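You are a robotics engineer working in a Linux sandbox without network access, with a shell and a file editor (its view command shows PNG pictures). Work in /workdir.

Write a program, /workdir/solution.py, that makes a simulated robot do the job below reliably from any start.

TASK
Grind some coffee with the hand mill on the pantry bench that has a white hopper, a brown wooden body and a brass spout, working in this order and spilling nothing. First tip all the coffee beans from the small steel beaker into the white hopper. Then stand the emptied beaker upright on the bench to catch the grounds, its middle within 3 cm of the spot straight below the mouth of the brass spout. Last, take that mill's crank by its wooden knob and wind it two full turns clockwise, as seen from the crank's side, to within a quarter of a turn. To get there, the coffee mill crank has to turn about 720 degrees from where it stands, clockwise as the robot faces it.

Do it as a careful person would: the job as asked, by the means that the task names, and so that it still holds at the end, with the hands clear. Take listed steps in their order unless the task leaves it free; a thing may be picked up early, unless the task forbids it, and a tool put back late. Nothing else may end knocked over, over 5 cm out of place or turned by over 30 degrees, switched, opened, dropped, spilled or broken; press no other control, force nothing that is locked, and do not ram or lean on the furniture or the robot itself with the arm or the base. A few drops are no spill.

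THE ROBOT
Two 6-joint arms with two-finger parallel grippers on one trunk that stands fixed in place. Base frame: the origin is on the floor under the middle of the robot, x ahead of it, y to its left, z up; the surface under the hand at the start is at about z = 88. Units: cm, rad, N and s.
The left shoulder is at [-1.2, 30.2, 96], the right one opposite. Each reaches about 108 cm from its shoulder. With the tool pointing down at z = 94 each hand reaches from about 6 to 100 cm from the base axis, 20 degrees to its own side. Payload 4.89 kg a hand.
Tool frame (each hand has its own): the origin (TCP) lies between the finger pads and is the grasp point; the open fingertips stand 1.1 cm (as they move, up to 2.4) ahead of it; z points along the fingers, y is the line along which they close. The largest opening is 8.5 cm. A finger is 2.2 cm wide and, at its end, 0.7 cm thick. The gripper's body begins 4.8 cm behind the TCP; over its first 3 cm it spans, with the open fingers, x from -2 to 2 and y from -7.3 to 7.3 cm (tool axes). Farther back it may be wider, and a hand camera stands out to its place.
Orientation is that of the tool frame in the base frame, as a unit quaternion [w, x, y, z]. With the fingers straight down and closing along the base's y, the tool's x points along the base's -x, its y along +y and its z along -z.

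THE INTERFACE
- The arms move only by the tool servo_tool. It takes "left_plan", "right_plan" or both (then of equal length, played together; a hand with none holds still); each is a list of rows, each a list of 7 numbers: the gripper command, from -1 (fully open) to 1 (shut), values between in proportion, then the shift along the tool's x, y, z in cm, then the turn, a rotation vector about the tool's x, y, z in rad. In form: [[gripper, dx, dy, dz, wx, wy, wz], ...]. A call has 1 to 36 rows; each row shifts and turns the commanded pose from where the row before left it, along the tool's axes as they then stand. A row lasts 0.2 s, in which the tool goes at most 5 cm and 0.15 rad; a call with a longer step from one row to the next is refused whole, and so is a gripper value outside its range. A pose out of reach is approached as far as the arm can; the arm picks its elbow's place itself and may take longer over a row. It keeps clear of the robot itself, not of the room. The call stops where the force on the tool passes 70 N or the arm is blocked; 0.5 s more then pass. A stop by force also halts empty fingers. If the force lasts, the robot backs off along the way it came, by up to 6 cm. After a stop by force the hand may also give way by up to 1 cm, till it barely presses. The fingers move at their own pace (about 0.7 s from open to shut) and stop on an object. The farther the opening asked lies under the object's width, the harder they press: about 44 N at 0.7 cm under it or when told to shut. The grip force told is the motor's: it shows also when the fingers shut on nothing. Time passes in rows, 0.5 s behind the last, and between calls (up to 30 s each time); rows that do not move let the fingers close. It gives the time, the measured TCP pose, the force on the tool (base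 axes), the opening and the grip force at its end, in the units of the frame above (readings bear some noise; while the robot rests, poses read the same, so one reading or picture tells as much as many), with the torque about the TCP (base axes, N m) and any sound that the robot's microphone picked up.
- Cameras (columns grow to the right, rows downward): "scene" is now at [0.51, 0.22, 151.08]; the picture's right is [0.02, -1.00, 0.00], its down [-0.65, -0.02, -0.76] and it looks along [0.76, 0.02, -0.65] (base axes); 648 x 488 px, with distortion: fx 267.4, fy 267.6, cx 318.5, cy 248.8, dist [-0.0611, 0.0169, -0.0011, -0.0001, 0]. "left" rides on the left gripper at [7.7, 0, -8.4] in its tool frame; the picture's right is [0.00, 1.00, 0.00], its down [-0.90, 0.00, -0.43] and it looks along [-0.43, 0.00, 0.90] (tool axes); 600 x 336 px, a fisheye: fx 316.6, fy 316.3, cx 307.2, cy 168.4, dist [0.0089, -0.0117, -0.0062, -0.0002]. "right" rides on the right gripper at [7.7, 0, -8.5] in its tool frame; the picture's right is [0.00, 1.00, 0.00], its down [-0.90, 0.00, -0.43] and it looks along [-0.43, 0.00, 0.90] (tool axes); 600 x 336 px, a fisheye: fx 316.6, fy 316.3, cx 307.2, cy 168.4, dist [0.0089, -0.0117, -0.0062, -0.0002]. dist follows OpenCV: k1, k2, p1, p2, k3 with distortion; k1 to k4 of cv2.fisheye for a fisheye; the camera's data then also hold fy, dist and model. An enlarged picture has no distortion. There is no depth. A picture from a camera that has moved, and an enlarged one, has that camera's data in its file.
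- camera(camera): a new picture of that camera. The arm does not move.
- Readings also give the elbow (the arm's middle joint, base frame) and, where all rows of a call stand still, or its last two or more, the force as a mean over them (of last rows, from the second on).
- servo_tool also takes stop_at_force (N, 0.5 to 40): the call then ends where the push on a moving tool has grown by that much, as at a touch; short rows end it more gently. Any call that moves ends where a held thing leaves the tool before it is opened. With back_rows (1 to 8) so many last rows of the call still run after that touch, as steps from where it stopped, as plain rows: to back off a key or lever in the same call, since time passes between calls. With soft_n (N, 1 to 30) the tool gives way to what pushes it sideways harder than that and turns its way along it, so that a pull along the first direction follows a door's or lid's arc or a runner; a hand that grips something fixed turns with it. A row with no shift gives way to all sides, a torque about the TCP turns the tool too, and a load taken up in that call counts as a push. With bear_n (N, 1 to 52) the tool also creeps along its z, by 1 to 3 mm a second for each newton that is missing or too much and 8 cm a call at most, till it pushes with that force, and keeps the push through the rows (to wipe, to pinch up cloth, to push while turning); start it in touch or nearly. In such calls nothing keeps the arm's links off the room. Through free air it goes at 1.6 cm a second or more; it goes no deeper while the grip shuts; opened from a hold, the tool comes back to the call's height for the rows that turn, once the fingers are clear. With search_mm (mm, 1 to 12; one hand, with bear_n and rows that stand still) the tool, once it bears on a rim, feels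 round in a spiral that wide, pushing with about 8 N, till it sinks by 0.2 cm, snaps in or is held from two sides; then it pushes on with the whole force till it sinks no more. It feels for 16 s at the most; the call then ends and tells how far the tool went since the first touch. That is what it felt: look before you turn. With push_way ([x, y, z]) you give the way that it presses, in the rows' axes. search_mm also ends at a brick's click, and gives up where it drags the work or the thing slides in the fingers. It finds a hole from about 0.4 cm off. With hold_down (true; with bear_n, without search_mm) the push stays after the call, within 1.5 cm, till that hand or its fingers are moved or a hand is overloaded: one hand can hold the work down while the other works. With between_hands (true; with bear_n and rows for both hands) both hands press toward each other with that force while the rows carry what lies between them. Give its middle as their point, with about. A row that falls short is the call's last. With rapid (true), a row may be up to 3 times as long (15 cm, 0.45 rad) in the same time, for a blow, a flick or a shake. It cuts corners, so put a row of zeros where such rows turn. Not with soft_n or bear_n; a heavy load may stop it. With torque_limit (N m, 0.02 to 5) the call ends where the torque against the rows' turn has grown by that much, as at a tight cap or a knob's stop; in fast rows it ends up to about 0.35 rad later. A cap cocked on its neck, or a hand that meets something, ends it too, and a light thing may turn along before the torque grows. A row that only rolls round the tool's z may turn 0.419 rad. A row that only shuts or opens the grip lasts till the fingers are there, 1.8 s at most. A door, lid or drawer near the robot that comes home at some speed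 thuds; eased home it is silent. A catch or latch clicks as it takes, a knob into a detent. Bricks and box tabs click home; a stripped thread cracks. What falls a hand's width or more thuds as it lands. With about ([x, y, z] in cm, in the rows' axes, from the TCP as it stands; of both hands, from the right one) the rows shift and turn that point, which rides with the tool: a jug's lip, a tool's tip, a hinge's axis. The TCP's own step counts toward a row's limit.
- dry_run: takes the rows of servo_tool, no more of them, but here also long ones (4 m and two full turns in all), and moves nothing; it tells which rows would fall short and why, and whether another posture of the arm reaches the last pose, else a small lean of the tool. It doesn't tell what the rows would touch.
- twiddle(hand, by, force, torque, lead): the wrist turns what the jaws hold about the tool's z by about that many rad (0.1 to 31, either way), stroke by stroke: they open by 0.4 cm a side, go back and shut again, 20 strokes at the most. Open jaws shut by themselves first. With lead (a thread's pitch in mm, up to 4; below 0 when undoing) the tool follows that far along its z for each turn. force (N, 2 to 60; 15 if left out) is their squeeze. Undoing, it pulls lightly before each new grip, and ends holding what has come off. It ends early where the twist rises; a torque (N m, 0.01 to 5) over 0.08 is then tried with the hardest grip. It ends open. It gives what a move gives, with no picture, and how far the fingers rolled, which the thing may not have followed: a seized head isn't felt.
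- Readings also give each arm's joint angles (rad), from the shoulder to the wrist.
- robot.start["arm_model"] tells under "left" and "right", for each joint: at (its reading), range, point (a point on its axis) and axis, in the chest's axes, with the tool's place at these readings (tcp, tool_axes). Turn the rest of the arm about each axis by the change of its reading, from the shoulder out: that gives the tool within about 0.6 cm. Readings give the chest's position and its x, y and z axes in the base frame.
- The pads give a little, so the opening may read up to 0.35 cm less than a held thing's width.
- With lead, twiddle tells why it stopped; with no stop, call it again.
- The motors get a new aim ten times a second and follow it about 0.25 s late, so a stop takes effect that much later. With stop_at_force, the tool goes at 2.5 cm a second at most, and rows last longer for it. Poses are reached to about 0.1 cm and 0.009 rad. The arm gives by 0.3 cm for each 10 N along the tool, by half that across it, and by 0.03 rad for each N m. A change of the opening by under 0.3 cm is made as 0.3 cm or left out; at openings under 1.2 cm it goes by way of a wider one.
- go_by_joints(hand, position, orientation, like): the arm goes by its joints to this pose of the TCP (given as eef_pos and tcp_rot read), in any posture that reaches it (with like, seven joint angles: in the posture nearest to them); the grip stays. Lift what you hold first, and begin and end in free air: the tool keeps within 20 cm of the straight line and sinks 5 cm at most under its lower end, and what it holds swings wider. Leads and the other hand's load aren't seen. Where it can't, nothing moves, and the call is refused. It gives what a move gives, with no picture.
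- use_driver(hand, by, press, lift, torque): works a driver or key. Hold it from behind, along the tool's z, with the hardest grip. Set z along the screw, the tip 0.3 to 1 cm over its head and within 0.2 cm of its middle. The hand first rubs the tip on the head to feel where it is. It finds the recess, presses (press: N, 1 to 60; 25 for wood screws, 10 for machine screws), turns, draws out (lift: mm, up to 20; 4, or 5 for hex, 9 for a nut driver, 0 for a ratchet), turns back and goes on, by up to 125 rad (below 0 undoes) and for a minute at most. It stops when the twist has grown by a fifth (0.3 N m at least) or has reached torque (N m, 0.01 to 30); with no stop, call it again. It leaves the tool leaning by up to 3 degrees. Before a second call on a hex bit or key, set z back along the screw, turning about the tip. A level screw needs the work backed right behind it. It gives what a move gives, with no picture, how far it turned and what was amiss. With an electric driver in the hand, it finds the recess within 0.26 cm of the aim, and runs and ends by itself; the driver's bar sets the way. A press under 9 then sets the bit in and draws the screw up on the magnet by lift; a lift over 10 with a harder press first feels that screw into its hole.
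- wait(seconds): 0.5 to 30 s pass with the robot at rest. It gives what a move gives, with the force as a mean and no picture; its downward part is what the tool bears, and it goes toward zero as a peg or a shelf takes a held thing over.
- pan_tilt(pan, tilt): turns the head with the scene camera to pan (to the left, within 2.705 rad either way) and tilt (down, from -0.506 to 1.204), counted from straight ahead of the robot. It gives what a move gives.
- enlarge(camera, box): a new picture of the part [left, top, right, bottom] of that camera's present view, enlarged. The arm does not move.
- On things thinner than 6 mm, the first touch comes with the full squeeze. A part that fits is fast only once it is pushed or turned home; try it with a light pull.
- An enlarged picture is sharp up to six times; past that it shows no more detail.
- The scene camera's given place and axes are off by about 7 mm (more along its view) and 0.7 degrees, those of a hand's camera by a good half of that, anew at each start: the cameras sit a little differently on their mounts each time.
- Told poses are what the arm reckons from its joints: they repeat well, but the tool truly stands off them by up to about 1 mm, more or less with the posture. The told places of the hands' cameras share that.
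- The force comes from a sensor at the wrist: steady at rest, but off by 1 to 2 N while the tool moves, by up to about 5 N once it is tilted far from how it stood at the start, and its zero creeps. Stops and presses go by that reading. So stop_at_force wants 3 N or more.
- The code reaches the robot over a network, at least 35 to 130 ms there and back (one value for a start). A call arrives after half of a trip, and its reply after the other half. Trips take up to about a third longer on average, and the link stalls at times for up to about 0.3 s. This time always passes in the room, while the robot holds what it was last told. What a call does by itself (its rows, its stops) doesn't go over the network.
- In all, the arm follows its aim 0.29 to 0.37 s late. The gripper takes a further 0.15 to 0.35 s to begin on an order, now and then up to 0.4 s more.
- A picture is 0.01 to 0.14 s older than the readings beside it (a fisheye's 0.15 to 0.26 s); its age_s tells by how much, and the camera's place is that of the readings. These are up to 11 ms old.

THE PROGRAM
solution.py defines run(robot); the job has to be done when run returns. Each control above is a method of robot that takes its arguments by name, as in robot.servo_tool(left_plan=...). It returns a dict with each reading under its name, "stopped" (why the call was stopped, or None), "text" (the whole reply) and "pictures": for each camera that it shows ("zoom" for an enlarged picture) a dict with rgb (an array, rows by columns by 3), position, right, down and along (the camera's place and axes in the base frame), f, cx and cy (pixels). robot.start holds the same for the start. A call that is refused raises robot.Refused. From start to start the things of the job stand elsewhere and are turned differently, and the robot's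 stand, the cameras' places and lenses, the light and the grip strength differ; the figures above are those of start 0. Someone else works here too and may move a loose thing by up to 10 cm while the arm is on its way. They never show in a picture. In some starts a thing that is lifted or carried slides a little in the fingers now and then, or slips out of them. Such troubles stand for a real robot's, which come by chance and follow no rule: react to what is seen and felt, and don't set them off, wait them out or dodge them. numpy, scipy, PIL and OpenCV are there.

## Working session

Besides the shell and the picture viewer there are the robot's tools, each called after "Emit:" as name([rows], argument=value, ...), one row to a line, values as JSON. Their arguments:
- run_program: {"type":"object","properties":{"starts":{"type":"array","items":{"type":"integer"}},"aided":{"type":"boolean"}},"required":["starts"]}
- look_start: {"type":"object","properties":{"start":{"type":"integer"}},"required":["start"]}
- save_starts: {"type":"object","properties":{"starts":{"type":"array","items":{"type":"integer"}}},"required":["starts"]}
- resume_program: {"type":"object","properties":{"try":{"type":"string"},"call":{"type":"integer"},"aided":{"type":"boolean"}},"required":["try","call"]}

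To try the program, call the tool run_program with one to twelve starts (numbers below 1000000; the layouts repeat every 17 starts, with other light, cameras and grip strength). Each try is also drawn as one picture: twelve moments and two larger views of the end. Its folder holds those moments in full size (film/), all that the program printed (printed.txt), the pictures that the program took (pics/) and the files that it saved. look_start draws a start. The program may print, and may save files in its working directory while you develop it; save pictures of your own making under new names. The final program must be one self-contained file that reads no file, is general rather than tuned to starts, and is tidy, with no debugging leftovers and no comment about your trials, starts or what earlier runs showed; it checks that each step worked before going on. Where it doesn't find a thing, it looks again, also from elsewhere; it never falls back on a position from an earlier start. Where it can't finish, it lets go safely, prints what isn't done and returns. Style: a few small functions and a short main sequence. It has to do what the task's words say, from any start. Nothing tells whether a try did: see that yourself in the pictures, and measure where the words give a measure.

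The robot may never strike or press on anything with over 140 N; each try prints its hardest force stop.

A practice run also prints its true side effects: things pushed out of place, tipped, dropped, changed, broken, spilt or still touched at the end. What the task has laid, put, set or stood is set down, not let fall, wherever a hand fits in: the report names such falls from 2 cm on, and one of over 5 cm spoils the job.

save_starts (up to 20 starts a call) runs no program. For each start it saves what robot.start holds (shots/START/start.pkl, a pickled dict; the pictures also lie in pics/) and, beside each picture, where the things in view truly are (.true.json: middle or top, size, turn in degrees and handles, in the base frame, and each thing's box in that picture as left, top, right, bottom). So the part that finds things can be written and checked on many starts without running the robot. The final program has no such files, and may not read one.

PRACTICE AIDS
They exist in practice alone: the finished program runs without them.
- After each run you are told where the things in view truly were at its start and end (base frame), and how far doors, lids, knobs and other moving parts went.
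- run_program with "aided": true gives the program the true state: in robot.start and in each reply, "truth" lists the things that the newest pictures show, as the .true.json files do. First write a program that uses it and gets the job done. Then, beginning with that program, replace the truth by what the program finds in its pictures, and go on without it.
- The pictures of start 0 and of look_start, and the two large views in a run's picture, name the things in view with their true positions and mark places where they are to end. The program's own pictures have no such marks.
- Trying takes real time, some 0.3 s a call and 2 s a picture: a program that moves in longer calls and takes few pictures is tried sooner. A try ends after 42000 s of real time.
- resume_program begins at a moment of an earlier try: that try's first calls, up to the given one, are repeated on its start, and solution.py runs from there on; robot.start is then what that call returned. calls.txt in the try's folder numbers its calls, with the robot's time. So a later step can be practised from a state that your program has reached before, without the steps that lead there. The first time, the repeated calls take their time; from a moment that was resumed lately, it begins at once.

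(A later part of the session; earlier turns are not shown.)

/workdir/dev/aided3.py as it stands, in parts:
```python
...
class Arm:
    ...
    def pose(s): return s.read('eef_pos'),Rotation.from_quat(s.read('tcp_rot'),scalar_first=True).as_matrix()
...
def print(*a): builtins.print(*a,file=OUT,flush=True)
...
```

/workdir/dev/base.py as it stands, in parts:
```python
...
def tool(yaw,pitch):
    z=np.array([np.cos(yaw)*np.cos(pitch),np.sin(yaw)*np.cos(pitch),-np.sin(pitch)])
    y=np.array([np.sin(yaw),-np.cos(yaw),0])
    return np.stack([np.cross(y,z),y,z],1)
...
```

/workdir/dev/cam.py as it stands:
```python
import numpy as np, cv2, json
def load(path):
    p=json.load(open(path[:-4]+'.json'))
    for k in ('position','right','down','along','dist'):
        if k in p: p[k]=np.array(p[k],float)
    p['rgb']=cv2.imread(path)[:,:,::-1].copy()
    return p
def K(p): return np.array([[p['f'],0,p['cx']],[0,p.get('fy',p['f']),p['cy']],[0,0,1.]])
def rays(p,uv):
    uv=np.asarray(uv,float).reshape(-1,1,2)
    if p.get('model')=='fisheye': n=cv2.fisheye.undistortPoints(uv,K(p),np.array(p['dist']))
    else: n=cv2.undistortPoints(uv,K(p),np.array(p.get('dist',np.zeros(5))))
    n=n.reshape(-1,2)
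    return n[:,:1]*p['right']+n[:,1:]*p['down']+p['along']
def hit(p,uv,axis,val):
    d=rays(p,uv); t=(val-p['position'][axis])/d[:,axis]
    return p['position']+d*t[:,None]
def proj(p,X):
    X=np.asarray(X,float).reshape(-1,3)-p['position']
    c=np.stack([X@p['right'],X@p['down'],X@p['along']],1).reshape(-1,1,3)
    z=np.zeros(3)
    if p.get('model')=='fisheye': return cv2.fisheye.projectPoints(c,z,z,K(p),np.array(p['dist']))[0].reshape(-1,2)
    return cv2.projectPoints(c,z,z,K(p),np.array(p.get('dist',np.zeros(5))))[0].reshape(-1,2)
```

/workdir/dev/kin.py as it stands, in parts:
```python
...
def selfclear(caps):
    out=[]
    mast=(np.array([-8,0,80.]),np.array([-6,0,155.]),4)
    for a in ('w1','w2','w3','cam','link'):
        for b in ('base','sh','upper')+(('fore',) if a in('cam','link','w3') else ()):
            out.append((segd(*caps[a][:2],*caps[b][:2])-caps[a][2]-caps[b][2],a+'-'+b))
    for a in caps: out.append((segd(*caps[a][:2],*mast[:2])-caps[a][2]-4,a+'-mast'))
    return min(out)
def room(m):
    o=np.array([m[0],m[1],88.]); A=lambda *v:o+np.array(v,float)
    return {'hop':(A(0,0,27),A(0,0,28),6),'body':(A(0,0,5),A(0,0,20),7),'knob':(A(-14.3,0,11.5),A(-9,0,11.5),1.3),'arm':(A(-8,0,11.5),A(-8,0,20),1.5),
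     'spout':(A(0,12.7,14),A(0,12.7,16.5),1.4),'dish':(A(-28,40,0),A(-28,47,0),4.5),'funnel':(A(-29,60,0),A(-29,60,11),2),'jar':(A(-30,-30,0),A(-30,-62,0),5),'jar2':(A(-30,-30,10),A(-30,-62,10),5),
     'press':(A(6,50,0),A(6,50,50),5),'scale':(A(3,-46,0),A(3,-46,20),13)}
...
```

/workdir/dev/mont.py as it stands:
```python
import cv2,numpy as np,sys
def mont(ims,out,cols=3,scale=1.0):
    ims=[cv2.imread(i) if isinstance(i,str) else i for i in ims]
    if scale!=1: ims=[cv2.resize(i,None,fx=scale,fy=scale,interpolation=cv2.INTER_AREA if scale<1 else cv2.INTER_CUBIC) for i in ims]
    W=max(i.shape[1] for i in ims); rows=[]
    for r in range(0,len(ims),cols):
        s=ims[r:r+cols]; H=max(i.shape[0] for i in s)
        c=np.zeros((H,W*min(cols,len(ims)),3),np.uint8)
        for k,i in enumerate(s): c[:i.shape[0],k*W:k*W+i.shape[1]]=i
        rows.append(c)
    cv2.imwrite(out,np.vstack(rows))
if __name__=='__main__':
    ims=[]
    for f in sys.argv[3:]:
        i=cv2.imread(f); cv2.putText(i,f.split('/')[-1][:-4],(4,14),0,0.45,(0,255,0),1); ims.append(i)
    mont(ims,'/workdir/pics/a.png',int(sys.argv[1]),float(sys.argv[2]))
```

```bash
cd /workdir; python3 dev/mont.py 3 0.9 shots/{0,3,6,7,9,11}/pics/000_scene.png
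```

```text
(no output)
```

View /workdir/pics/a.png

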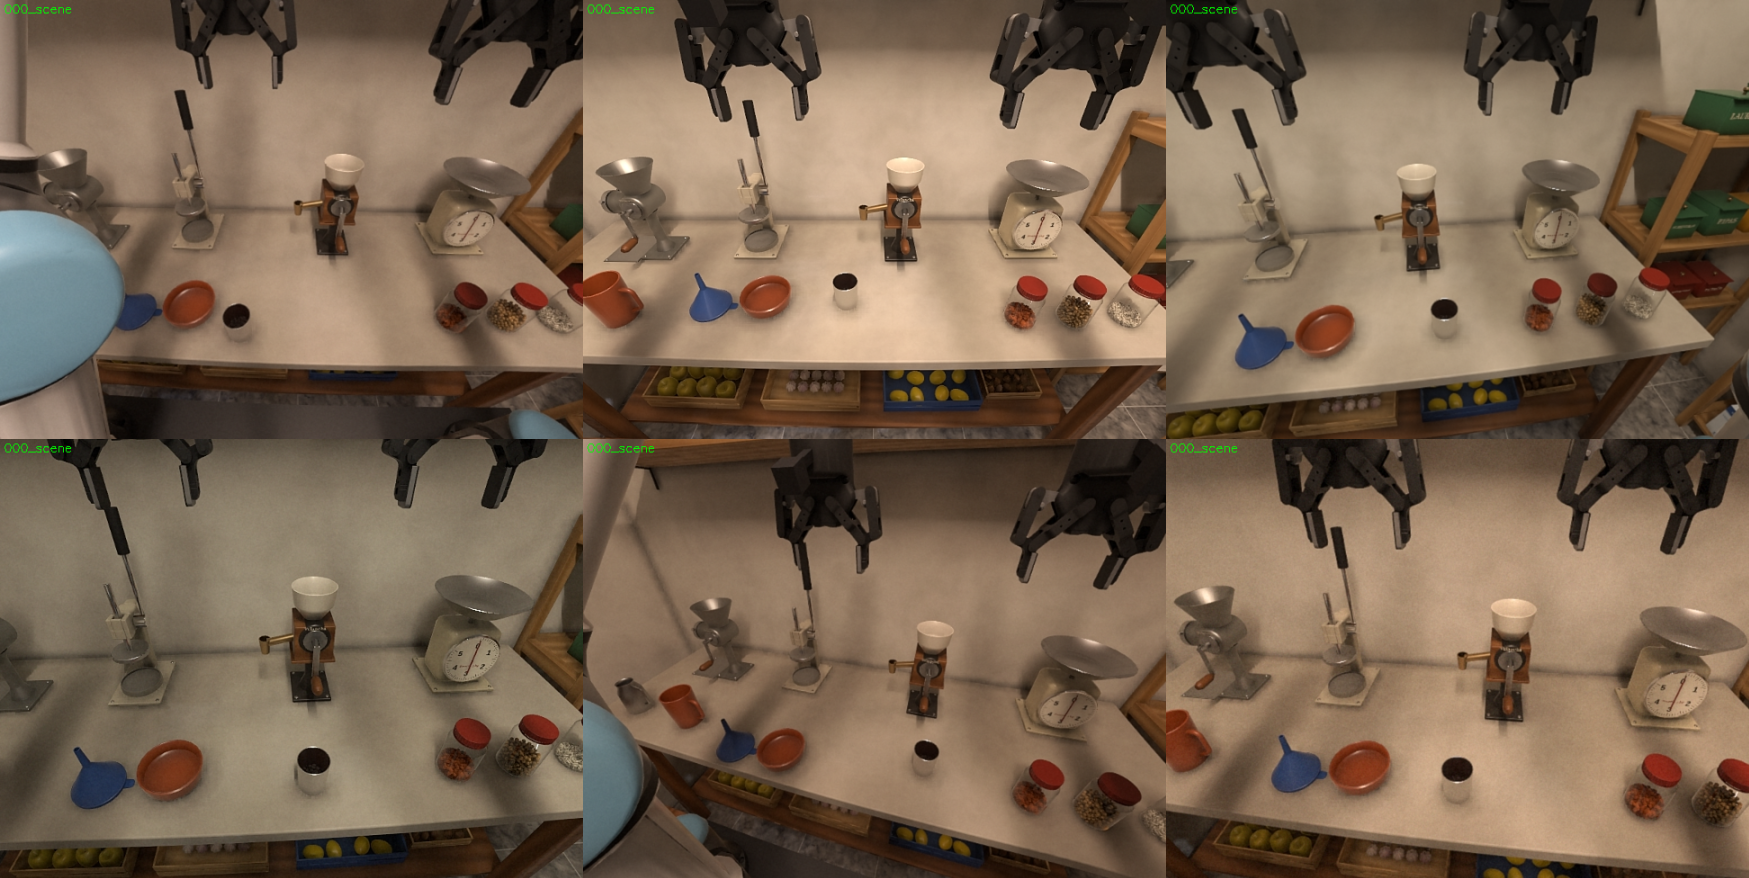

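```bash
cd /workdir; cat > dev/show.py <<'E'
import pickle,sys,cv2,numpy as np
sys.path.insert(0,'/workdir/dev')
from mont import mont
def entries(run,tags):
    L=pickle.load(open(f'/workdir/runs/{run}/log.pkl','rb'))
    return [e for e in L if e['tag'] in tags]
def img(e,label=''):
    i=e['pic']['rgb'][:,:,::-1].copy(); cv2.putText(i,label+e['tag'],(4,14),0,.5,(0,255,0),1); return i
if __name__=='__main__':
    ims=[]
    for a in sys.argv[3:]:
        run,tags=a.split(':')
        for t in tags.split(','):
            t,_,k=t.partition('#'); es=entries(run,[t])
            if es: ims.append(img(es[int(k or 0)],run+' '))
    mont(ims,'/workdir/pics/a.png',int(sys.argv[1]),float(sys.argv[2]))
E
python3 dev/show.py 3 0.95 012_start9:mill,high,near,at,held,up,roll100,rolled,emptied,spot,placed,placed#1 011_start0:crank,knob,released
```

```text
(no output)
```

View /workdir/pics/a.png

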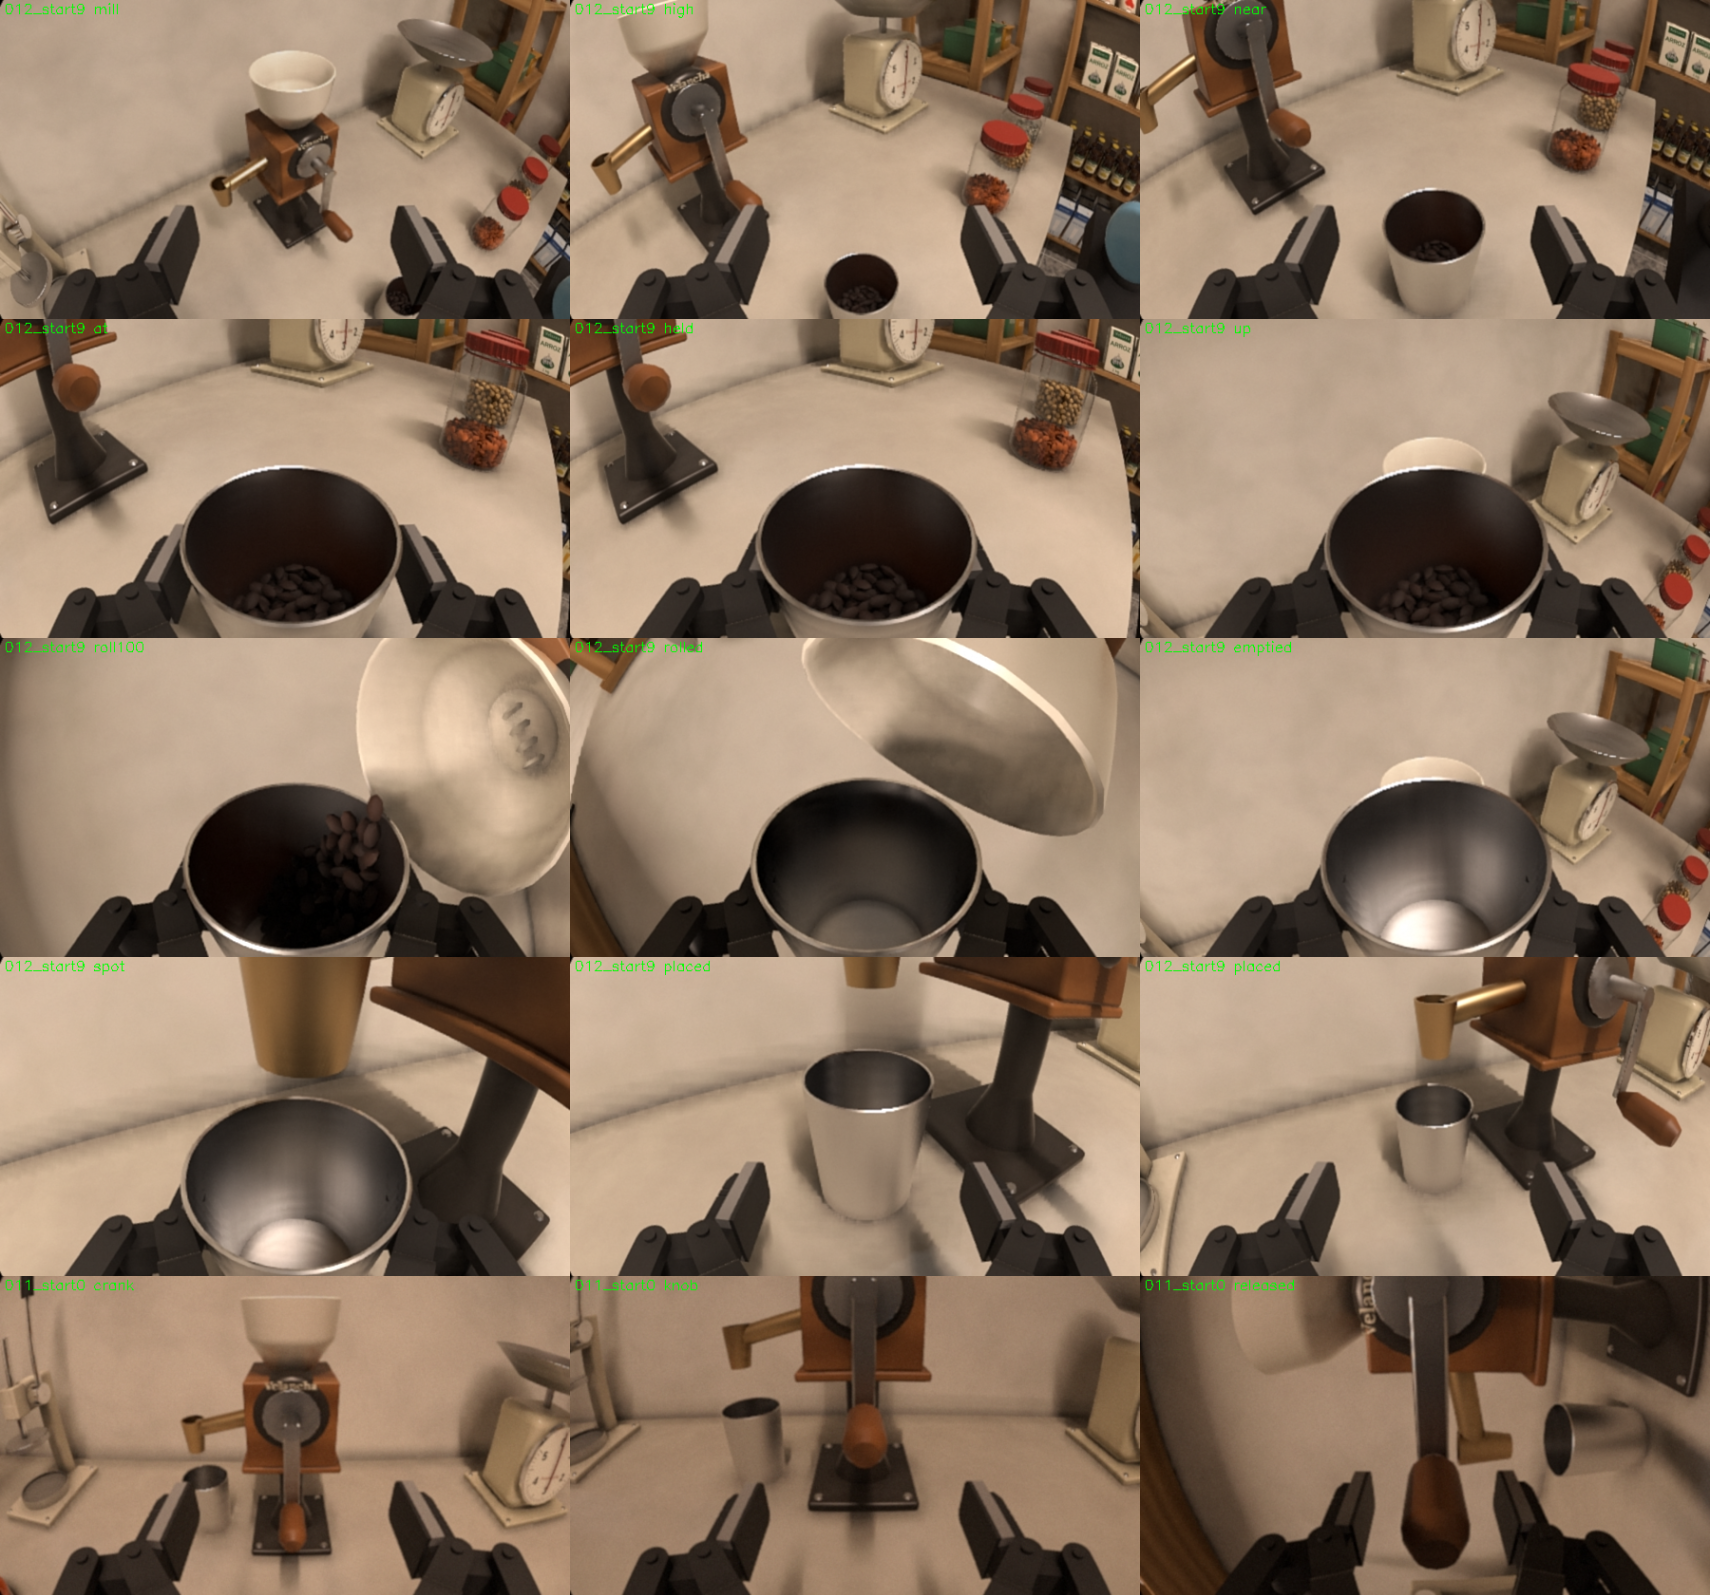

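```bash
cd /workdir; python3 - <<'E'
import sys; sys.path.insert(0,'dev')
from show import *
from cam import proj
ims=[]
for r in ('010_start0','010_start3','010_start8','010_start9','012_start0','012_start8'):
    for t in ('lost2','lost3'):
        e=entries(r,[t])[0]; c=e['truth'].get('beaker of coffee beans')
        i=img(e,r+' ')
        if t=='lost3':
            u,v=proj(e['pic'],c['centre'])[0].astype(int); i=cv2.resize(i[v-42:v+42,u-50:u+50],None,fx=4,fy=4,interpolation=cv2.INTER_CUBIC)
        ims.append(i)
ims=[np.hstack(ims[k:k+2]) for k in range(0,12,2)]
mont(ims,'pics/a.png',2,.85)
E
```

```text
(no output)
```

View /workdir/pics/a.png

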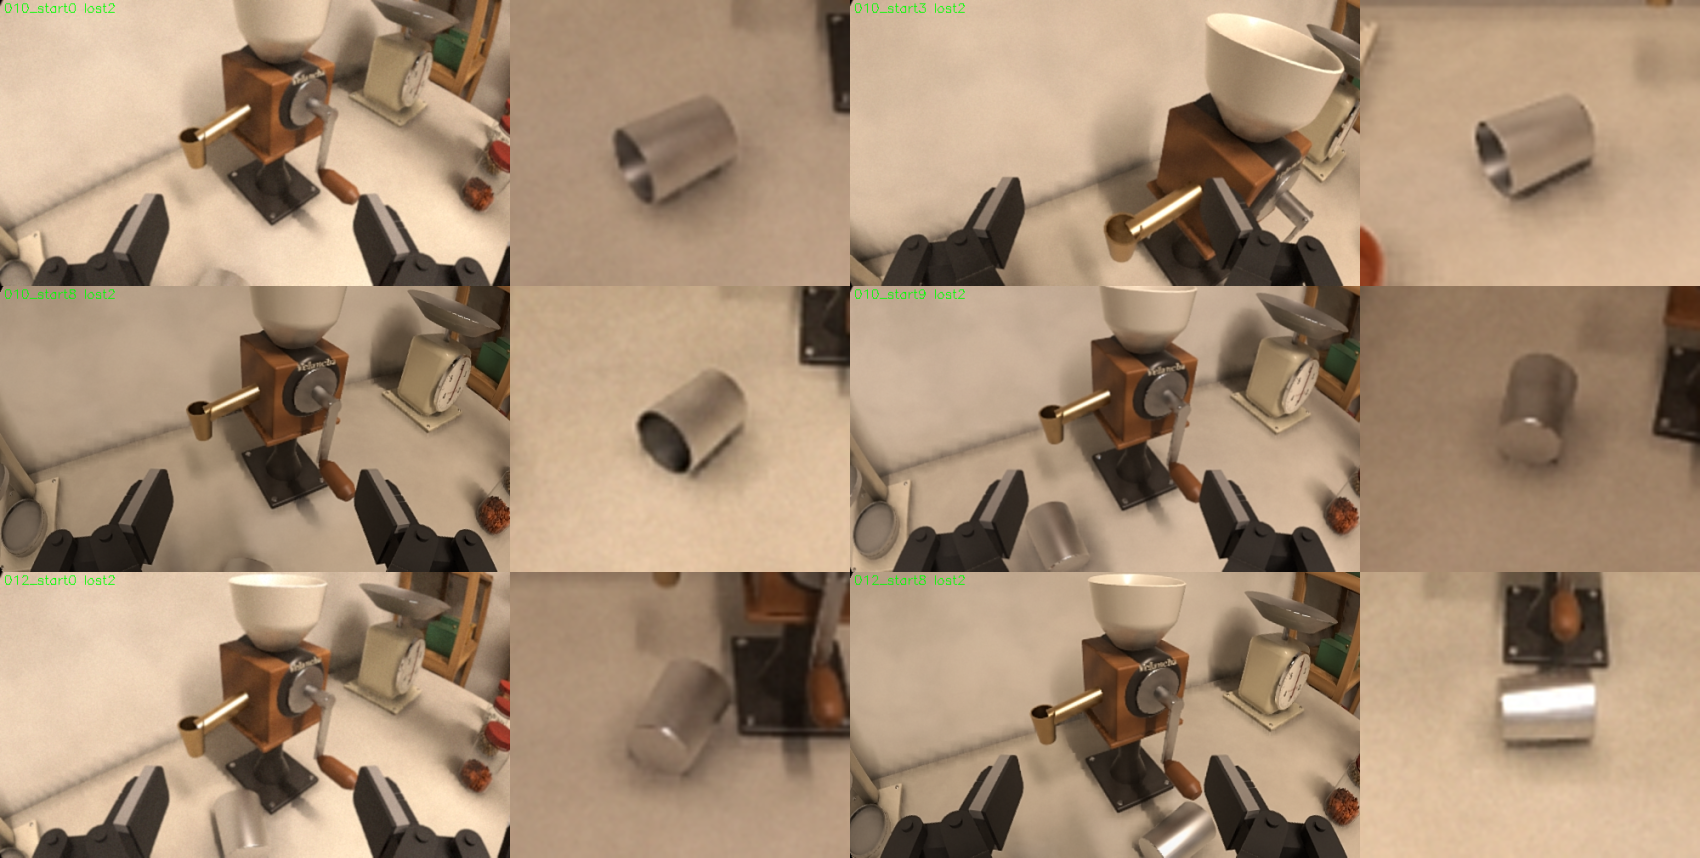

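```bash
cd /workdir; grep -h moved runs/0{09,10,11,12}*/out.txt; cat > dev/data.py <<'E'
import pickle,glob,json,numpy as np,sys
sys.path.insert(0,'/workdir/dev')
CUP='beaker of coffee beans'
def mill_of(start):
    t=json.load(open(f'/workdir/shots/{start%17}/pics/000_scene.true.json'))
    t=t if isinstance(t,list) else t['things']
    return np.array([x for x in t if x['name']=='coffee mill crank'][0]['pivot'])+[5.7,0,-20]
def logs(pat='0*'):
    for f in sorted(glob.glob(f'/workdir/runs/{pat}/log.pkl')):
        run=f.split('/')[-2]; s=int(run.split('start')[1])
        for i,e in enumerate(pickle.load(open(f,'rb'))):
            e.update(run=run,start=s,mill=mill_of(s),i=i); yield e
E
python3 - <<'E'
import sys; sys.path.insert(0,'dev')
from data import *; from cam import proj; from mont import mont; import cv2
S=25
def rect(e,o,u,v,n=(16,16)):
    a,b=np.meshgrid(np.arange(-n[0]*S,n[0]*S)/S,np.arange(-n[1]*S,n[1]*S)/S)
    X=e['mill']+o+a[...,None]*np.array(u)+b[...,None]*np.array(v)
    uv=proj(e['pic'],X).reshape(*a.shape,2).astype('f4')
    return cv2.remap(e['pic']['rgb'],uv,None,cv2.INTER_LINEAR).astype(float)
E_=[e for e in logs('0[01]*') if e['tag'] in('crank','mill','placed') and e['run'][:3] in('009','010')]
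ims=[]
for tag,o,u,v in(('crank',[-4.5,0,17],[0,-1,0],[0,0,-1]),('crank',[0,0,.6],[0,-1,0],[-1,0,0]),('mill',[0,0,.6],[0,-1,0],[-1,0,0]),('crank',[0,0,17],[0,-1,0],[0,0,-1])):
    seen=set(); A=[]
    for e in E_:
        if e['tag']==tag and e['run'] not in seen: seen.add(e['run']); A.append(rect(e,np.array(o),u,v))
    i=(np.mean(A,0)*1.3).clip(0,255).astype('u1')[:,:,::-1].copy()
    for k in range(-16,16,2):
        for j in range(-16,16,2): cv2.circle(i,((k+16)*S,(j+16)*S),2 if k and j else 3,(0,255,0),-1)
    ims.append(i); print(len(A))
mont(ims,'pics/a.png',2,.85)
E
```

```text
10
10
14
10grep: runs/009*/out.txt: No such file or directory
```

View /workdir/pics/a.png

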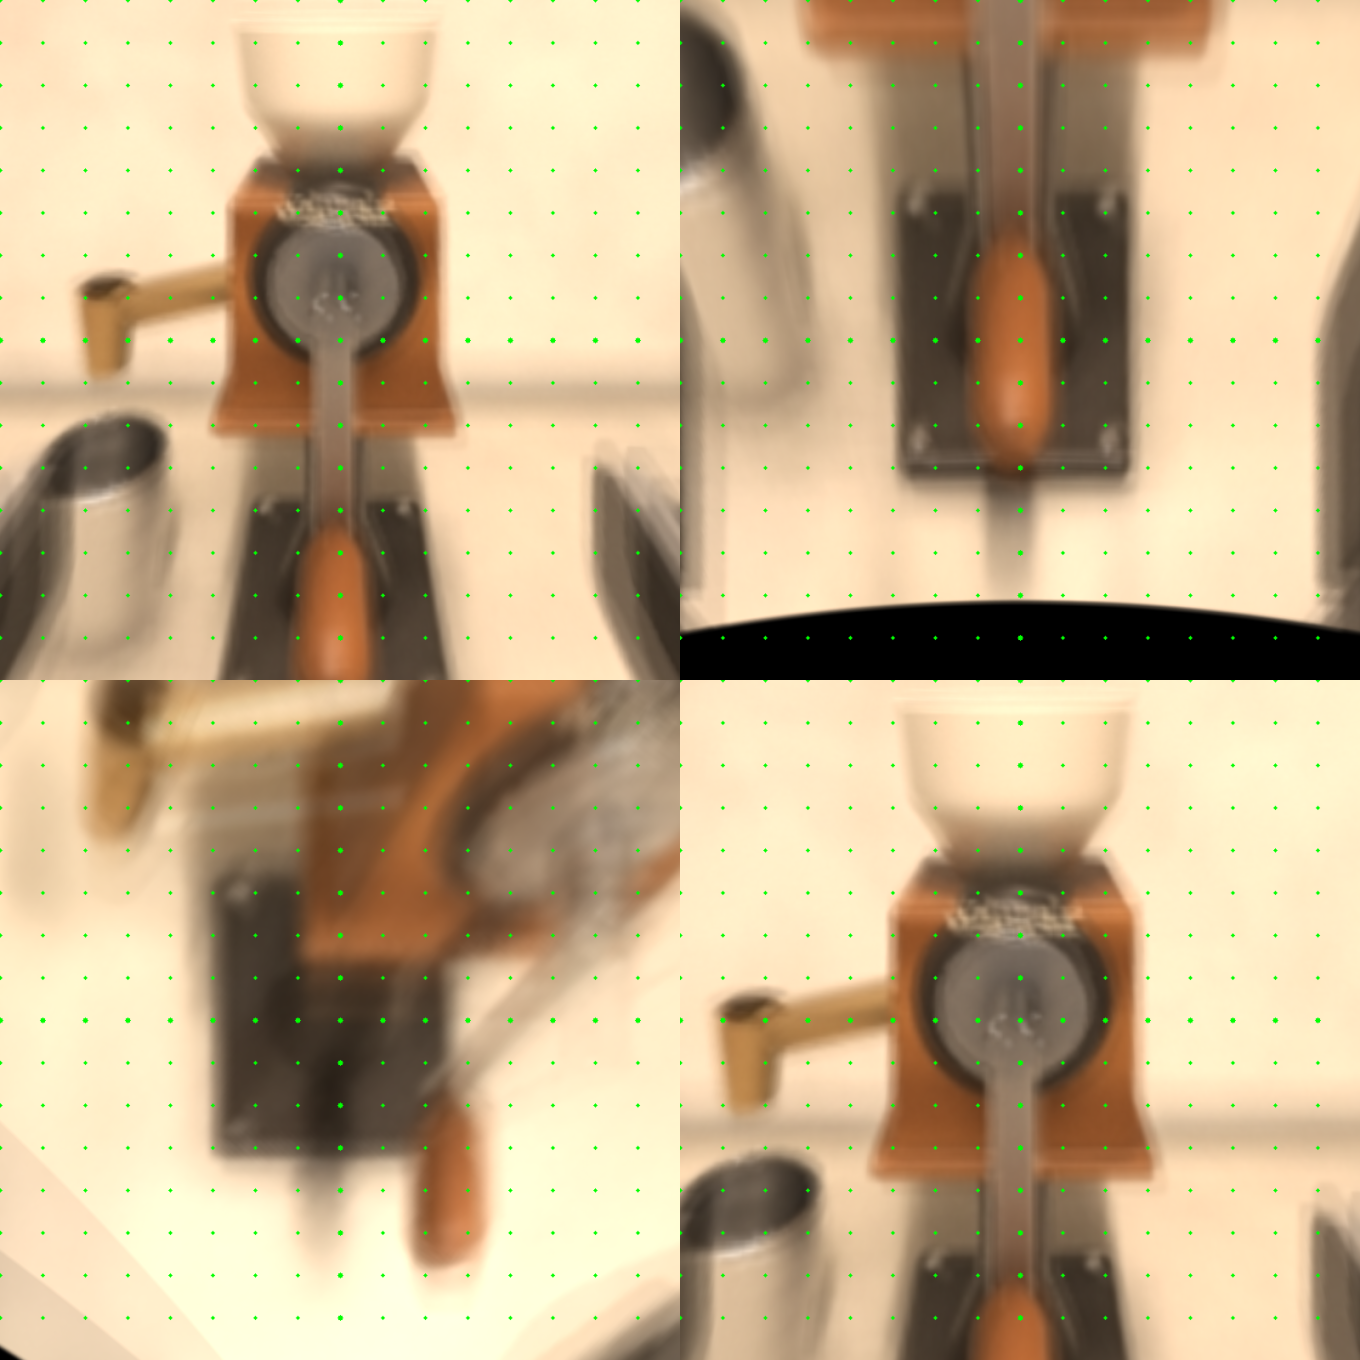

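```bash
cd /workdir; cat > dev/see.py <<'E'
import cv2
import numpy as np
from scipy.ndimage import map_coordinates
from scipy.spatial.transform import Rotation

AHEAD, LEFT, UP = np.eye(3)
BENCH = 88.0
RIM, FOOT, HEIGHT = 3.35, 2.95, 8.5
SPOUT = np.array([0, 12.7, 0])
HUB = np.array([-13, 0, 20])
CRANK = 8.5


def unit(v):
    return v / np.linalg.norm(v, axis=-1, keepdims=True)


def heading(yaw):
    return np.array([np.cos(yaw), np.sin(yaw), 0])


def grid(*ranges):
    return np.stack(np.meshgrid(*ranges), -1).reshape(-1, len(ranges))


def line(*corners):
    return np.vstack([np.linspace(a, b, 8, endpoint=False) for a, b in zip(corners, corners[1:])] + [corners[-1]])


def arc(middle, radius, u, v, turns=1.0):
    angles = np.linspace(0, 2 * np.pi * turns, int(24 * turns) + 1)[:, None]
    return middle + radius * (np.cos(angles) * u + np.sin(angles) * v)


class View:
    """A picture and its camera: tells what is seen at points of the room."""

    def __init__(self, picture):
        self.camera = picture
        self.eye = np.array(picture["position"])
        self.axes = np.array([picture[key] for key in ("right", "down", "along")])
        rgb = np.log(cv2.GaussianBlur(picture["rgb"].astype("f4"), (0, 0), 1) + 10)
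        light, warmth = rgb.mean(2), rgb[..., 0] - rgb[..., 2]
        pale = light > np.median(light)
        self.light, self.warmth = light - np.median(light[pale]), warmth - np.median(warmth[pale])

    def pixels(self, points):
        cam = self.camera
        x, y, z = np.moveaxis((points - self.eye) @ self.axes.T, -1, 0)
        r = np.hypot(x, y) + 1e-9
        if cam.get("model") == "fisheye":
            t, dist = np.minimum(np.arctan2(r, z), 1.5), cam["dist"]
        else:
            t, dist = np.minimum(r / np.maximum(z, 1e-6), 2), cam.get("dist", [0, 0])[:2]
        scale = t * np.polyval([*dist[::-1], 1], t * t) / r
        return np.stack([cam["cy"] + cam.get("fy", cam["f"]) * y * scale, cam["cx"] + cam["f"] * x * scale])

    def at(self, layer, points):
        return map_coordinates(layer, self.pixels(points), order=1)

    def step(self, layer, curve, width):
        """The rise of a layer from the left of a curve to its right, piece by piece."""
        ends = self.pixels(curve)
        middle, way = (ends[..., 1:] + ends[..., :-1]) / 2, np.diff(ends)
        size = np.maximum(1.2, width * self.camera["f"] / np.linalg.norm(curve[..., 1:, :] - self.eye, axis=-1))
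        across = np.stack([way[1], -way[0]]) * size / (np.hypot(*way) + 1e-9)
        right, left = (map_coordinates(layer, middle + s * across, order=1, cval=np.nan) for s in (1, -1))
        return np.nan_to_num(right - left)


def fit(score, guess, ways, counts):
    """Grid search, coarse to fine, for the pose with the best score."""
    for scale in (1, 0.5, 0.25, 0.12, 0.06):
        poses = guess + scale * grid(*[np.arange(-n, n + 1) for n in counts]) @ np.array(ways)
        scores = score(poses[:, None], 0.8 * scale)
        guess, counts = poses[scores.argmax()], [2] * len(ways)
    return score(guess[None, None], 0.25)[0], guess


def mill_score(view, mill, width):
    def edge(layer, curve, sign=1):
        return np.tanh(sign * view.step(layer, mill + curve, width) / 0.5).mean(-1)
    foot = line([-6.3, 5.4, 0.4], [-6.3, -5.4, 0.4], [6.7, -5.4, 0.4], [6.7, 5.4, 0.4], [-6.3, 5.4, 0.4])
    body = line([-4.5, 4.9, 23], [-4.5, 4.9, 14.5], [-5.2, 5.7, 12.7], [-5.2, -5.7, 12.7], [-4.5, -4.9, 14.5], [-4.5, -4.9, 23])
    ring = arc([-4.8, 0, 20], 4, UP, LEFT)
    spout = line([0, 14.1, 17.3], [0, 13.8, 13], [-.8, 11.6, 13], [0, 11.3, 15.3], [0, 6, 16.6])
    return (2*edge(view.light, foot) + edge(view.warmth, body, -1) + edge(view.warmth, ring) + edge(view.warmth, spout, -1)) / 5


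def beaker_score(view, pose, width):
    mouth, axis = pose[..., :3], unit(pose[..., 3:])
    foot, sight = mouth - HEIGHT * axis, unit(view.eye - mouth)
    side = unit(np.cross(axis, sight))
    near = np.cross(side, axis)
    facing = np.sum(axis * sight, -1, keepdims=True)
    out = np.sign(facing) * near
    top, bottom = arc(mouth, RIM, side, -out, 0.5), arc(foot, FOOT, -side, out, 0.5)
    flanks = [np.linspace(a[:, -1], b[:, 0], 10, axis=1) for a, b in ((top, bottom), (bottom, top))]
    outline = np.concatenate([view.step(view.light, part, width) for part in (top, bottom, *flanks)], -1)
    opening = np.tanh(view.step(view.light, arc(mouth, RIM, near, side), width) / 0.3).mean(-1)
    wall = mouth + np.linspace(-2, -7, 6)[:, None] * axis + RIM * near
    foreign = (np.abs(view.at(view.warmth, wall)) > 0.4) | (view.at(view.light, wall) < -1.1)
    return np.tanh(np.abs(outline) / 0.1).mean(-1) + np.clip(4 * facing[:, 0, 0], 0, 1) * (opening - 0.3) - 0.5 * foreign.mean(-1)
E
cat > dev/t1.py <<'E'
import sys,time; sys.path.insert(0,'dev')
from data import *; from see import *
np.set_printoptions(precision=2,suppress=True,linewidth=200)
for s in range(17):
    st=pickle.load(open(f'shots/{s}/start.pkl','rb')); m=mill_of(s); out=f'{s:2d}'
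    for c in ('scene','left','right'):
        v=View(st['pictures'][c]); t=time.time()
        sc,p=fit(lambda p,w:mill_score(v,p,w),np.array([70,0,88.]),[AHEAD,LEFT],[35,45])
        out+=f'  {c} {sc:.2f} {(p-m)[:2]}'
    print(out,round(time.time()-t,2))
R={}
for e in logs('01[01]*'):
    if e['tag'] in('mill','crank'):
        v=View(e['pic']); sc,p=fit(lambda p,w:mill_score(v,p,w),e['mill']+[1,-1,0],[AHEAD,LEFT],[3,3]); R.setdefault(e['tag'],[]).append([sc,*(p-e['mill'])[:2]])
for k,r in R.items(): r=np.array(r); print(k,len(r),r.mean(0),r.std(0),r.min(0),r.max(0))
E
python3 dev/t1.py
```

```text
 0  scene 0.49 [-0.06  0.37]  left 0.37 [ 0.13 -0.25]  right 0.44 [-0.44 -0.13] 0.15
 1  scene 0.53 [0.87 0.13]  left 0.32 [ 0.19 -0.94]  right 0.43 [-0.44 -0.56] 0.15
 2  scene 0.55 [-0.81 -0.25]  left 0.39 [ 0.06 -0.37]  right 0.46 [-0.19  0.12] 0.16
 3  scene 0.54 [ 0.56 -0.38]  left 0.27 [-1.69 -0.06]  right 0.52 [-1.37  0.13] 0.16
 4  scene 0.55 [0.81 0.62]  left 0.41 [0.31 0.19]  right 0.36 [ 0.63 -0.37] 0.17
 5  scene 0.51 [0.81 1.62]  left 0.46 [-0.19 -0.44]  right 0.45 [-0.25 -0.25] 0.16
 6  scene 0.54 [0.   0.19]  left 0.40 [ 0.31 -0.69]  right 0.34 [0.56 0.44] 0.16
 7  scene 0.43 [ 2.56 -1.31]  left 0.36 [-0.06 -0.19]  right 0.41 [-0.25  0.  ] 0.15
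 8  scene 0.53 [ 2.44 -0.94]  left 0.37 [-1.25  0.25]  right 0.49 [ 0.   -0.37] 0.15
 9  scene 0.54 [3.06 0.37]  left 0.36 [-0.62  0.31]  right 0.35 [-0.13 -0.25] 0.15
10  scene 0.52 [ 0.88 -0.31]  left 0.36 [-0.25 -0.56]  right 0.43 [-0.37 -0.75] 0.14
11  scene 0.52 [-0.56 -0.44]  left 0.32 [-0.13 -0.62]  right 0.46 [-0.13 -0.63] 0.14
12  scene 0.54 [-0.44  0.56]  left 0.33 [0.19 0.56]  right 0.38 [-0.13 -0.38] 0.15
13  scene 0.53 [ 0.37 -0.37]  left 0.34 [-0.25  0.  ]  right 0.45 [-0.56  0.56] 0.14
14  scene 0.53 [2.37 0.25]  left 0.37 [-0.56  1.25]  right 0.39 [-0.12 -0.12] 0.15
15  scene 0.53 [1.   1.12]  left 0.34 [-0.44 -0.94]  right 0.39 [ 0.19 -0.31] 0.13
16  scene 0.53 [-0.69 -1.94]  left 0.33 [-0.5  -0.31]  right 0.44 [-0.62 -0.75] 0.14
mill 16 [ 0.43 -0.01  0.14] [0.02 0.42 0.35] [ 0.39 -0.75 -0.44] [0.45 0.87 0.63]
crank 17 [0.61 0.15 0.15] [0.06 0.46 0.22] [ 0.4  -0.81 -0.25] [0.65 0.87 0.44]
```

```bash
cd /workdir; cat >> dev/see.py <<'E'


def postures(middle):
    """The ways in which the beaker can rest about a place on the bench: its mouth and axis, and how these may vary."""
    shifts = [np.r_[AHEAD, 0, 0, 0], np.r_[LEFT, 0, 0, 0]]
    yield np.r_[middle + HEIGHT * UP, UP], shifts
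    yield np.r_[middle, -UP], shifts
    for yaw in np.radians(np.arange(0, 360, 15)):
        axis, turn = heading(yaw) + 0.05 * UP, 0.15 * heading(yaw + np.pi / 2)
        yield np.r_[middle + 3.15 * UP + HEIGHT / 2 * axis, axis], shifts + [np.r_[HEIGHT / 2 * turn, turn]]
E
cat > dev/t2.py <<'E'
import sys,time; sys.path.insert(0,'dev')
from data import *; from see import *
np.set_printoptions(precision=2,suppress=True,linewidth=200)
def allfits(v,mid,n):
    return sorted(((fit(lambda p,w:beaker_score(v,p,w),g,ways,(list(n)+[0])[:len(ways)])) for g,ways in postures(mid)),key=lambda r:-r[0])
def desc(r,t):
    c=r[1][:3]-4.25*unit(r[1][3:]); a=r[1][3:]
    return f"{r[0]:.2f} {'U' if a[2]>.9 else 'D' if a[2]<-.9 else 'L%4d'%np.degrees(np.arctan2(a[1],a[0]))} {(c-t['centre'])[:2]}"
if __name__=='__main__':
  for e in logs('01[02]*'):
    if e['tag'] in('lost3','end') or e['tag']=='scene' and e['run'][:3]=='010':
        t=e['truth'].get(CUP)
        if not t: continue
        v=View(e['pic']); t0=time.time(); R=allfits(v,e['mill']+[-14,10,0],(27,35))
        far=[r for r in R if np.linalg.norm(r[1][:2]-4.25*r[1][3:5]-t['centre'][:2])>7]
        G=grid(np.arange(35,105),np.arange(-45,45),[88.]); G=G[np.linalg.norm(G-e['mill'],axis=1)>6]
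        print(e['run'],e['tag'],t['tilt'],'|',desc(R[0],t),'|',desc(R[1],t),'| far',desc(far[0],t) if far else '',round(time.time()-t0,1),'mill2 %.2f'%mill_score(v,G[:,None],.4).max())
E
python3 dev/t2.py
```

```text
010_start0 scene 0 | 1.40 U [-0.29  0.87] | 1.20 L-138 [ 48.7 -32.7] | far 1.20 L-138 [ 48.7 -32.7] 1.5 mill2 0.16
010_start0 lost3 87 | 1.35 L 125 [-0.1   0.74] | 1.35 L 125 [-0.09  0.77] | far 1.25 L-144 [ 28.14 -25.31] 1.5 mill2 0.16
010_start0 scene 87 | 1.34 L 125 [-0.1   0.74] | 1.34 L 125 [-0.14  0.71] | far 1.20 L-138 [ 27.6 -24.7] 1.5 mill2 0.15
010_start1 scene 0 | 1.35 U [0.45 0.69] | 1.14 L-166 [ 31.01 -28.15] | far 1.14 L-166 [ 31.01 -28.15] 1.5 mill2 0.19
010_start1 end 0 | 1.53 U [1.06 0.24] | 1.14 L 111 [ 7.86 -5.67] | far 1.14 L 111 [ 7.86 -5.67] 1.6 mill2 0.19
010_start11 scene 0 | 1.48 U [-0.26 -0.51] | 1.12 L-171 [7.63 0.54] | far 1.12 L-171 [7.63 0.54] 1.6 mill2 0.13
010_start12 scene 0 | 1.46 U [0.15 0.42] | 0.95 L-170 [6.59 0.6 ] | far 0.95 L 139 [35.58 -0.9 ] 1.6 mill2 0.15
010_start12 end 0 | 1.52 U [-0.56  0.42] | 0.99 L -99 [13.86 -2.47] | far 0.99 L -99 [13.86 -2.47] 1.5 mill2 0.15
010_start13 scene 0 | 1.60 U [ 0.12 -0.04] | 1.17 L-166 [40.99  5.65] | far 1.17 L-166 [40.99  5.65] 1.5 mill2 0.13
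010_start2 scene 0 | 1.46 U [-0.2  -0.44] | 1.13 L 176 [ 35.08 -12.49] | far 1.13 L 176 [ 35.08 -12.49] 1.6 mill2 0.13
010_start3 scene 0 | 1.49 U [ 0.3  -0.35] | 1.19 L-176 [9.35 0.53] | far 1.19 L-176 [9.35 0.53] 1.4 mill2 0.15
010_start3 lost3 87 | 1.31 L 124 [ 0.91 -0.1 ] | 1.31 L 124 [ 0.88 -0.15] | far 1.14 L 177 [  5.   -20.91] 1.5 mill2 0.15
010_start3 scene 87 | 1.31 L 124 [ 0.91 -0.1 ] | 1.31 L 124 [ 0.88 -0.08] | far 1.10 L-169 [ 11.06 -20.04] 1.6 mill2 0.15
010_start4 scene 0 | 1.43 U [0.44 0.44] | 1.19 L-173 [8.53 1.25] | far 1.19 L-173 [8.53 1.25] 1.6 mill2 0.20
010_start4 end 0 | 1.50 U [0.81 0.55] | 1.06 L 114 [ 7.12 -5.12] | far 1.06 L 114 [ 7.12 -5.12] 1.8 mill2 0.19
010_start6 scene 0 | 1.38 U [0.  0.2] | 1.17 L 171 [ 7.95 -0.85] | far 1.17 L 171 [ 7.95 -0.85] 1.7 mill2 0.14
010_start7 scene 0 | 1.50 U [ 1.82 -1.09] | 1.08 L-168 [37.99 -0.59] | far 1.08 L-168 [37.99 -0.59] 1.7 mill2 0.23
010_start8 scene 0 | 1.41 U [ 1.4  -0.74] | 1.19 L-163 [ 18.95 -22.55] | far 1.19 L-163 [ 18.95 -22.55] 1.6 mill2 0.30
010_start8 lost3 87 | 1.61 L 146 [ 1.71 -0.72] | 1.61 L 146 [ 1.76 -0.7 ] | far 1.26 L 174 [ 17.69 -13.64] 1.5 mill2 0.30
010_start8 scene 87 | 1.61 L 147 [ 1.75 -0.65] | 1.61 L 146 [ 1.76 -0.7 ] | far 1.18 L-163 [ 17.51 -12.09] 1.4 mill2 0.30
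010_start9 scene 0 | 1.48 U [2.19 0.14] | 1.27 L 177 [10.39 -0.24] | far 1.27 L 177 [10.39 -0.24] 1.5 mill2 0.22
010_start9 lost3 87 | 1.10 L-161 [ 14.89 -12.19] | 1.10 L-161 [ 14.92 -12.22] | far 1.10 L-161 [ 14.89 -12.19] 1.5 mill2 0.22
010_start9 scene 87 | 1.11 L-161 [ 14.79 -12.22] | 1.10 L-161 [ 14.83 -12.19] | far 1.11 L-161 [ 14.79 -12.22] 1.7 mill2 0.22
012_start0 lost3 87 | 1.21 L-138 [ 21.4 -16.4] | 1.21 L-138 [ 21.34 -16.39] | far 1.21 L-138 [ 21.4 -16.4] 1.5 mill2 0.16
012_start3 lost3 0 | 1.44 U [ 0.47 -0.37] | 1.27 L 172 [10.56 -0.94] | far 1.27 L 172 [10.56 -0.94] 1.5 mill2 0.15
012_start8 lost3 87 | 1.14 L-169 [21.    1.15] | 1.13 L-171 [15.29  0.9 ] | far 1.14 L-169 [21.    1.15] 1.5 mill2 0.29
```

```bash
cd /workdir; python3 - <<'E'
import sys; sys.path.insert(0,'dev')
from data import *; import kin
from scipy.spatial.transform import Rotation as Rot
np.set_printoptions(precision=2,suppress=True,linewidth=200)
print([tuple(mill_of(s)[:2].round().astype(int).tolist()) for s in range(17)])
last={}
for e in logs('0*'):
    t=e['truth'].get(CUP)
    if t and e['tag'] in('scene','high','near','at','mill'):
        k=e['run']
        if k in last and last[k][0]==e['i']-1 and np.linalg.norm(np.array(t['centre'])-last[k][1])>.7: print(k,e['tag'],e['clock'],last[k][1],t['centre'])
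        last[k]=(e['i'],np.array(t['centre']))
rng=np.random.default_rng(0)
for fl in (True,False):
    A=[]
    for i in range(6000):
        p=np.array([rng.uniform(22,80),rng.uniform(-25,35),rng.uniform(91,134)])
        R=kin.tool(rng.uniform(-1.8,1) if fl else rng.uniform(-3.14,3.14),np.radians(rng.uniform(5,30) if fl else rng.uniform(30,120)))
        r=kin.ik('left',p,R,fl)
        if r is None or (r[0]<kin.RANGE[:,0]+.05).any() or (r[0]>kin.RANGE[:,1]-.05).any(): continue
        c=kin.selfclear(r[1]); A.append((*r[0],c[0],c[1],np.hypot(*(p-24.2*R[:,2]-[6,42,0])[:2])))
    Q=np.array([a[:8]+a[9:] for a in A]); bad=Q[:,7]<1.5
    from collections import Counter
    print(fl,len(Q),bad.sum(),Counter(a[8] for a in A if a[7]<1.5))
    for lim in (2.4,2.5,2.6,2.7):
      for rho in (14,20,24):
        ok=(Q[:,3]<lim)&(Q[:,8]>rho)&(np.abs(np.sin(Q[:,5]))>.4)&(Q[:,4]>-.8)&(Q[:,4]<4.2); print('  ',lim,rho,ok.sum(),(ok&bad).sum(),end=';')
    print(); print(Q[bad].min(0),Q[bad].max(0))
E
grep -h -m1 "commanded pose now" runs/012_start9/calls.txt runs/012_start9/printed.txt | cut -c1-400; tail -3 runs/012_start9/calls.txt | cut -c1-300
```

```text
[(65, -15), (75, -5), (80, -5), (80, -10), (75, 0), (80, 0), (75, 0), (70, -10), (80, -5), (70, 0), (60, -10), (75, -5), (70, -5), (70, -10), (70, -10), (70, -10), (75, -5)]
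True 4472 951 Counter({'cam-fore': 697, 'w3-fore': 192, 'link-fore': 13, 'w3-mast': 12, 'link-upper': 9, 'w2-sh': 7, 'w3-sh': 7, 'elbow-mast': 7, 'w2-upper': 4, 'w3-upper': 1, 'link-sh': 1, 'w2-mast': 1})
   2.4 14 3065 423;   2.4 20 2974 419;   2.4 24 2875 413;   2.5 14 3122 427;   2.5 20 3011 421;   2.5 24 2888 413;   2.6 14 3144 429;   2.6 20 3021 422;   2.6 24 2890 414;   2.7 14 3153 435;   2.7 20 3022 422;   2.7 24 2890 414;
[-1.33 -0.83  0.    0.09 -1.1  -2.92 -3.   -7.77 13.94] [ 1.45  1.59  0.    2.77  4.71 -0.26  3.    1.49 77.73]
False 4764 22 Counter({'cam-fore': 11, 'elbow-mast': 9, 'cam-sh': 1, 'link-sh': 1})
   2.4 14 4642 18;   2.4 20 4614 12;   2.4 24 4569 12;   2.5 14 4700 18;   2.5 20 4668 12;   2.5 24 4619 12;   2.6 14 4734 18;   2.6 20 4697 12;   2.6 24 4638 12;   2.7 14 4753 20;   2.7 20 4711 13;   2.7 24 4648 12;
[-1.18 -1.29  0.    0.25  0.17  0.76 -2.72 -8.91 15.32] [ 1.27  0.98  0.    2.76  1.93  2.55  2.15  1.49 84.06]
42 75.6 s camera
43 79.3 s servo_tool
44 82.0 s servo_tool
```

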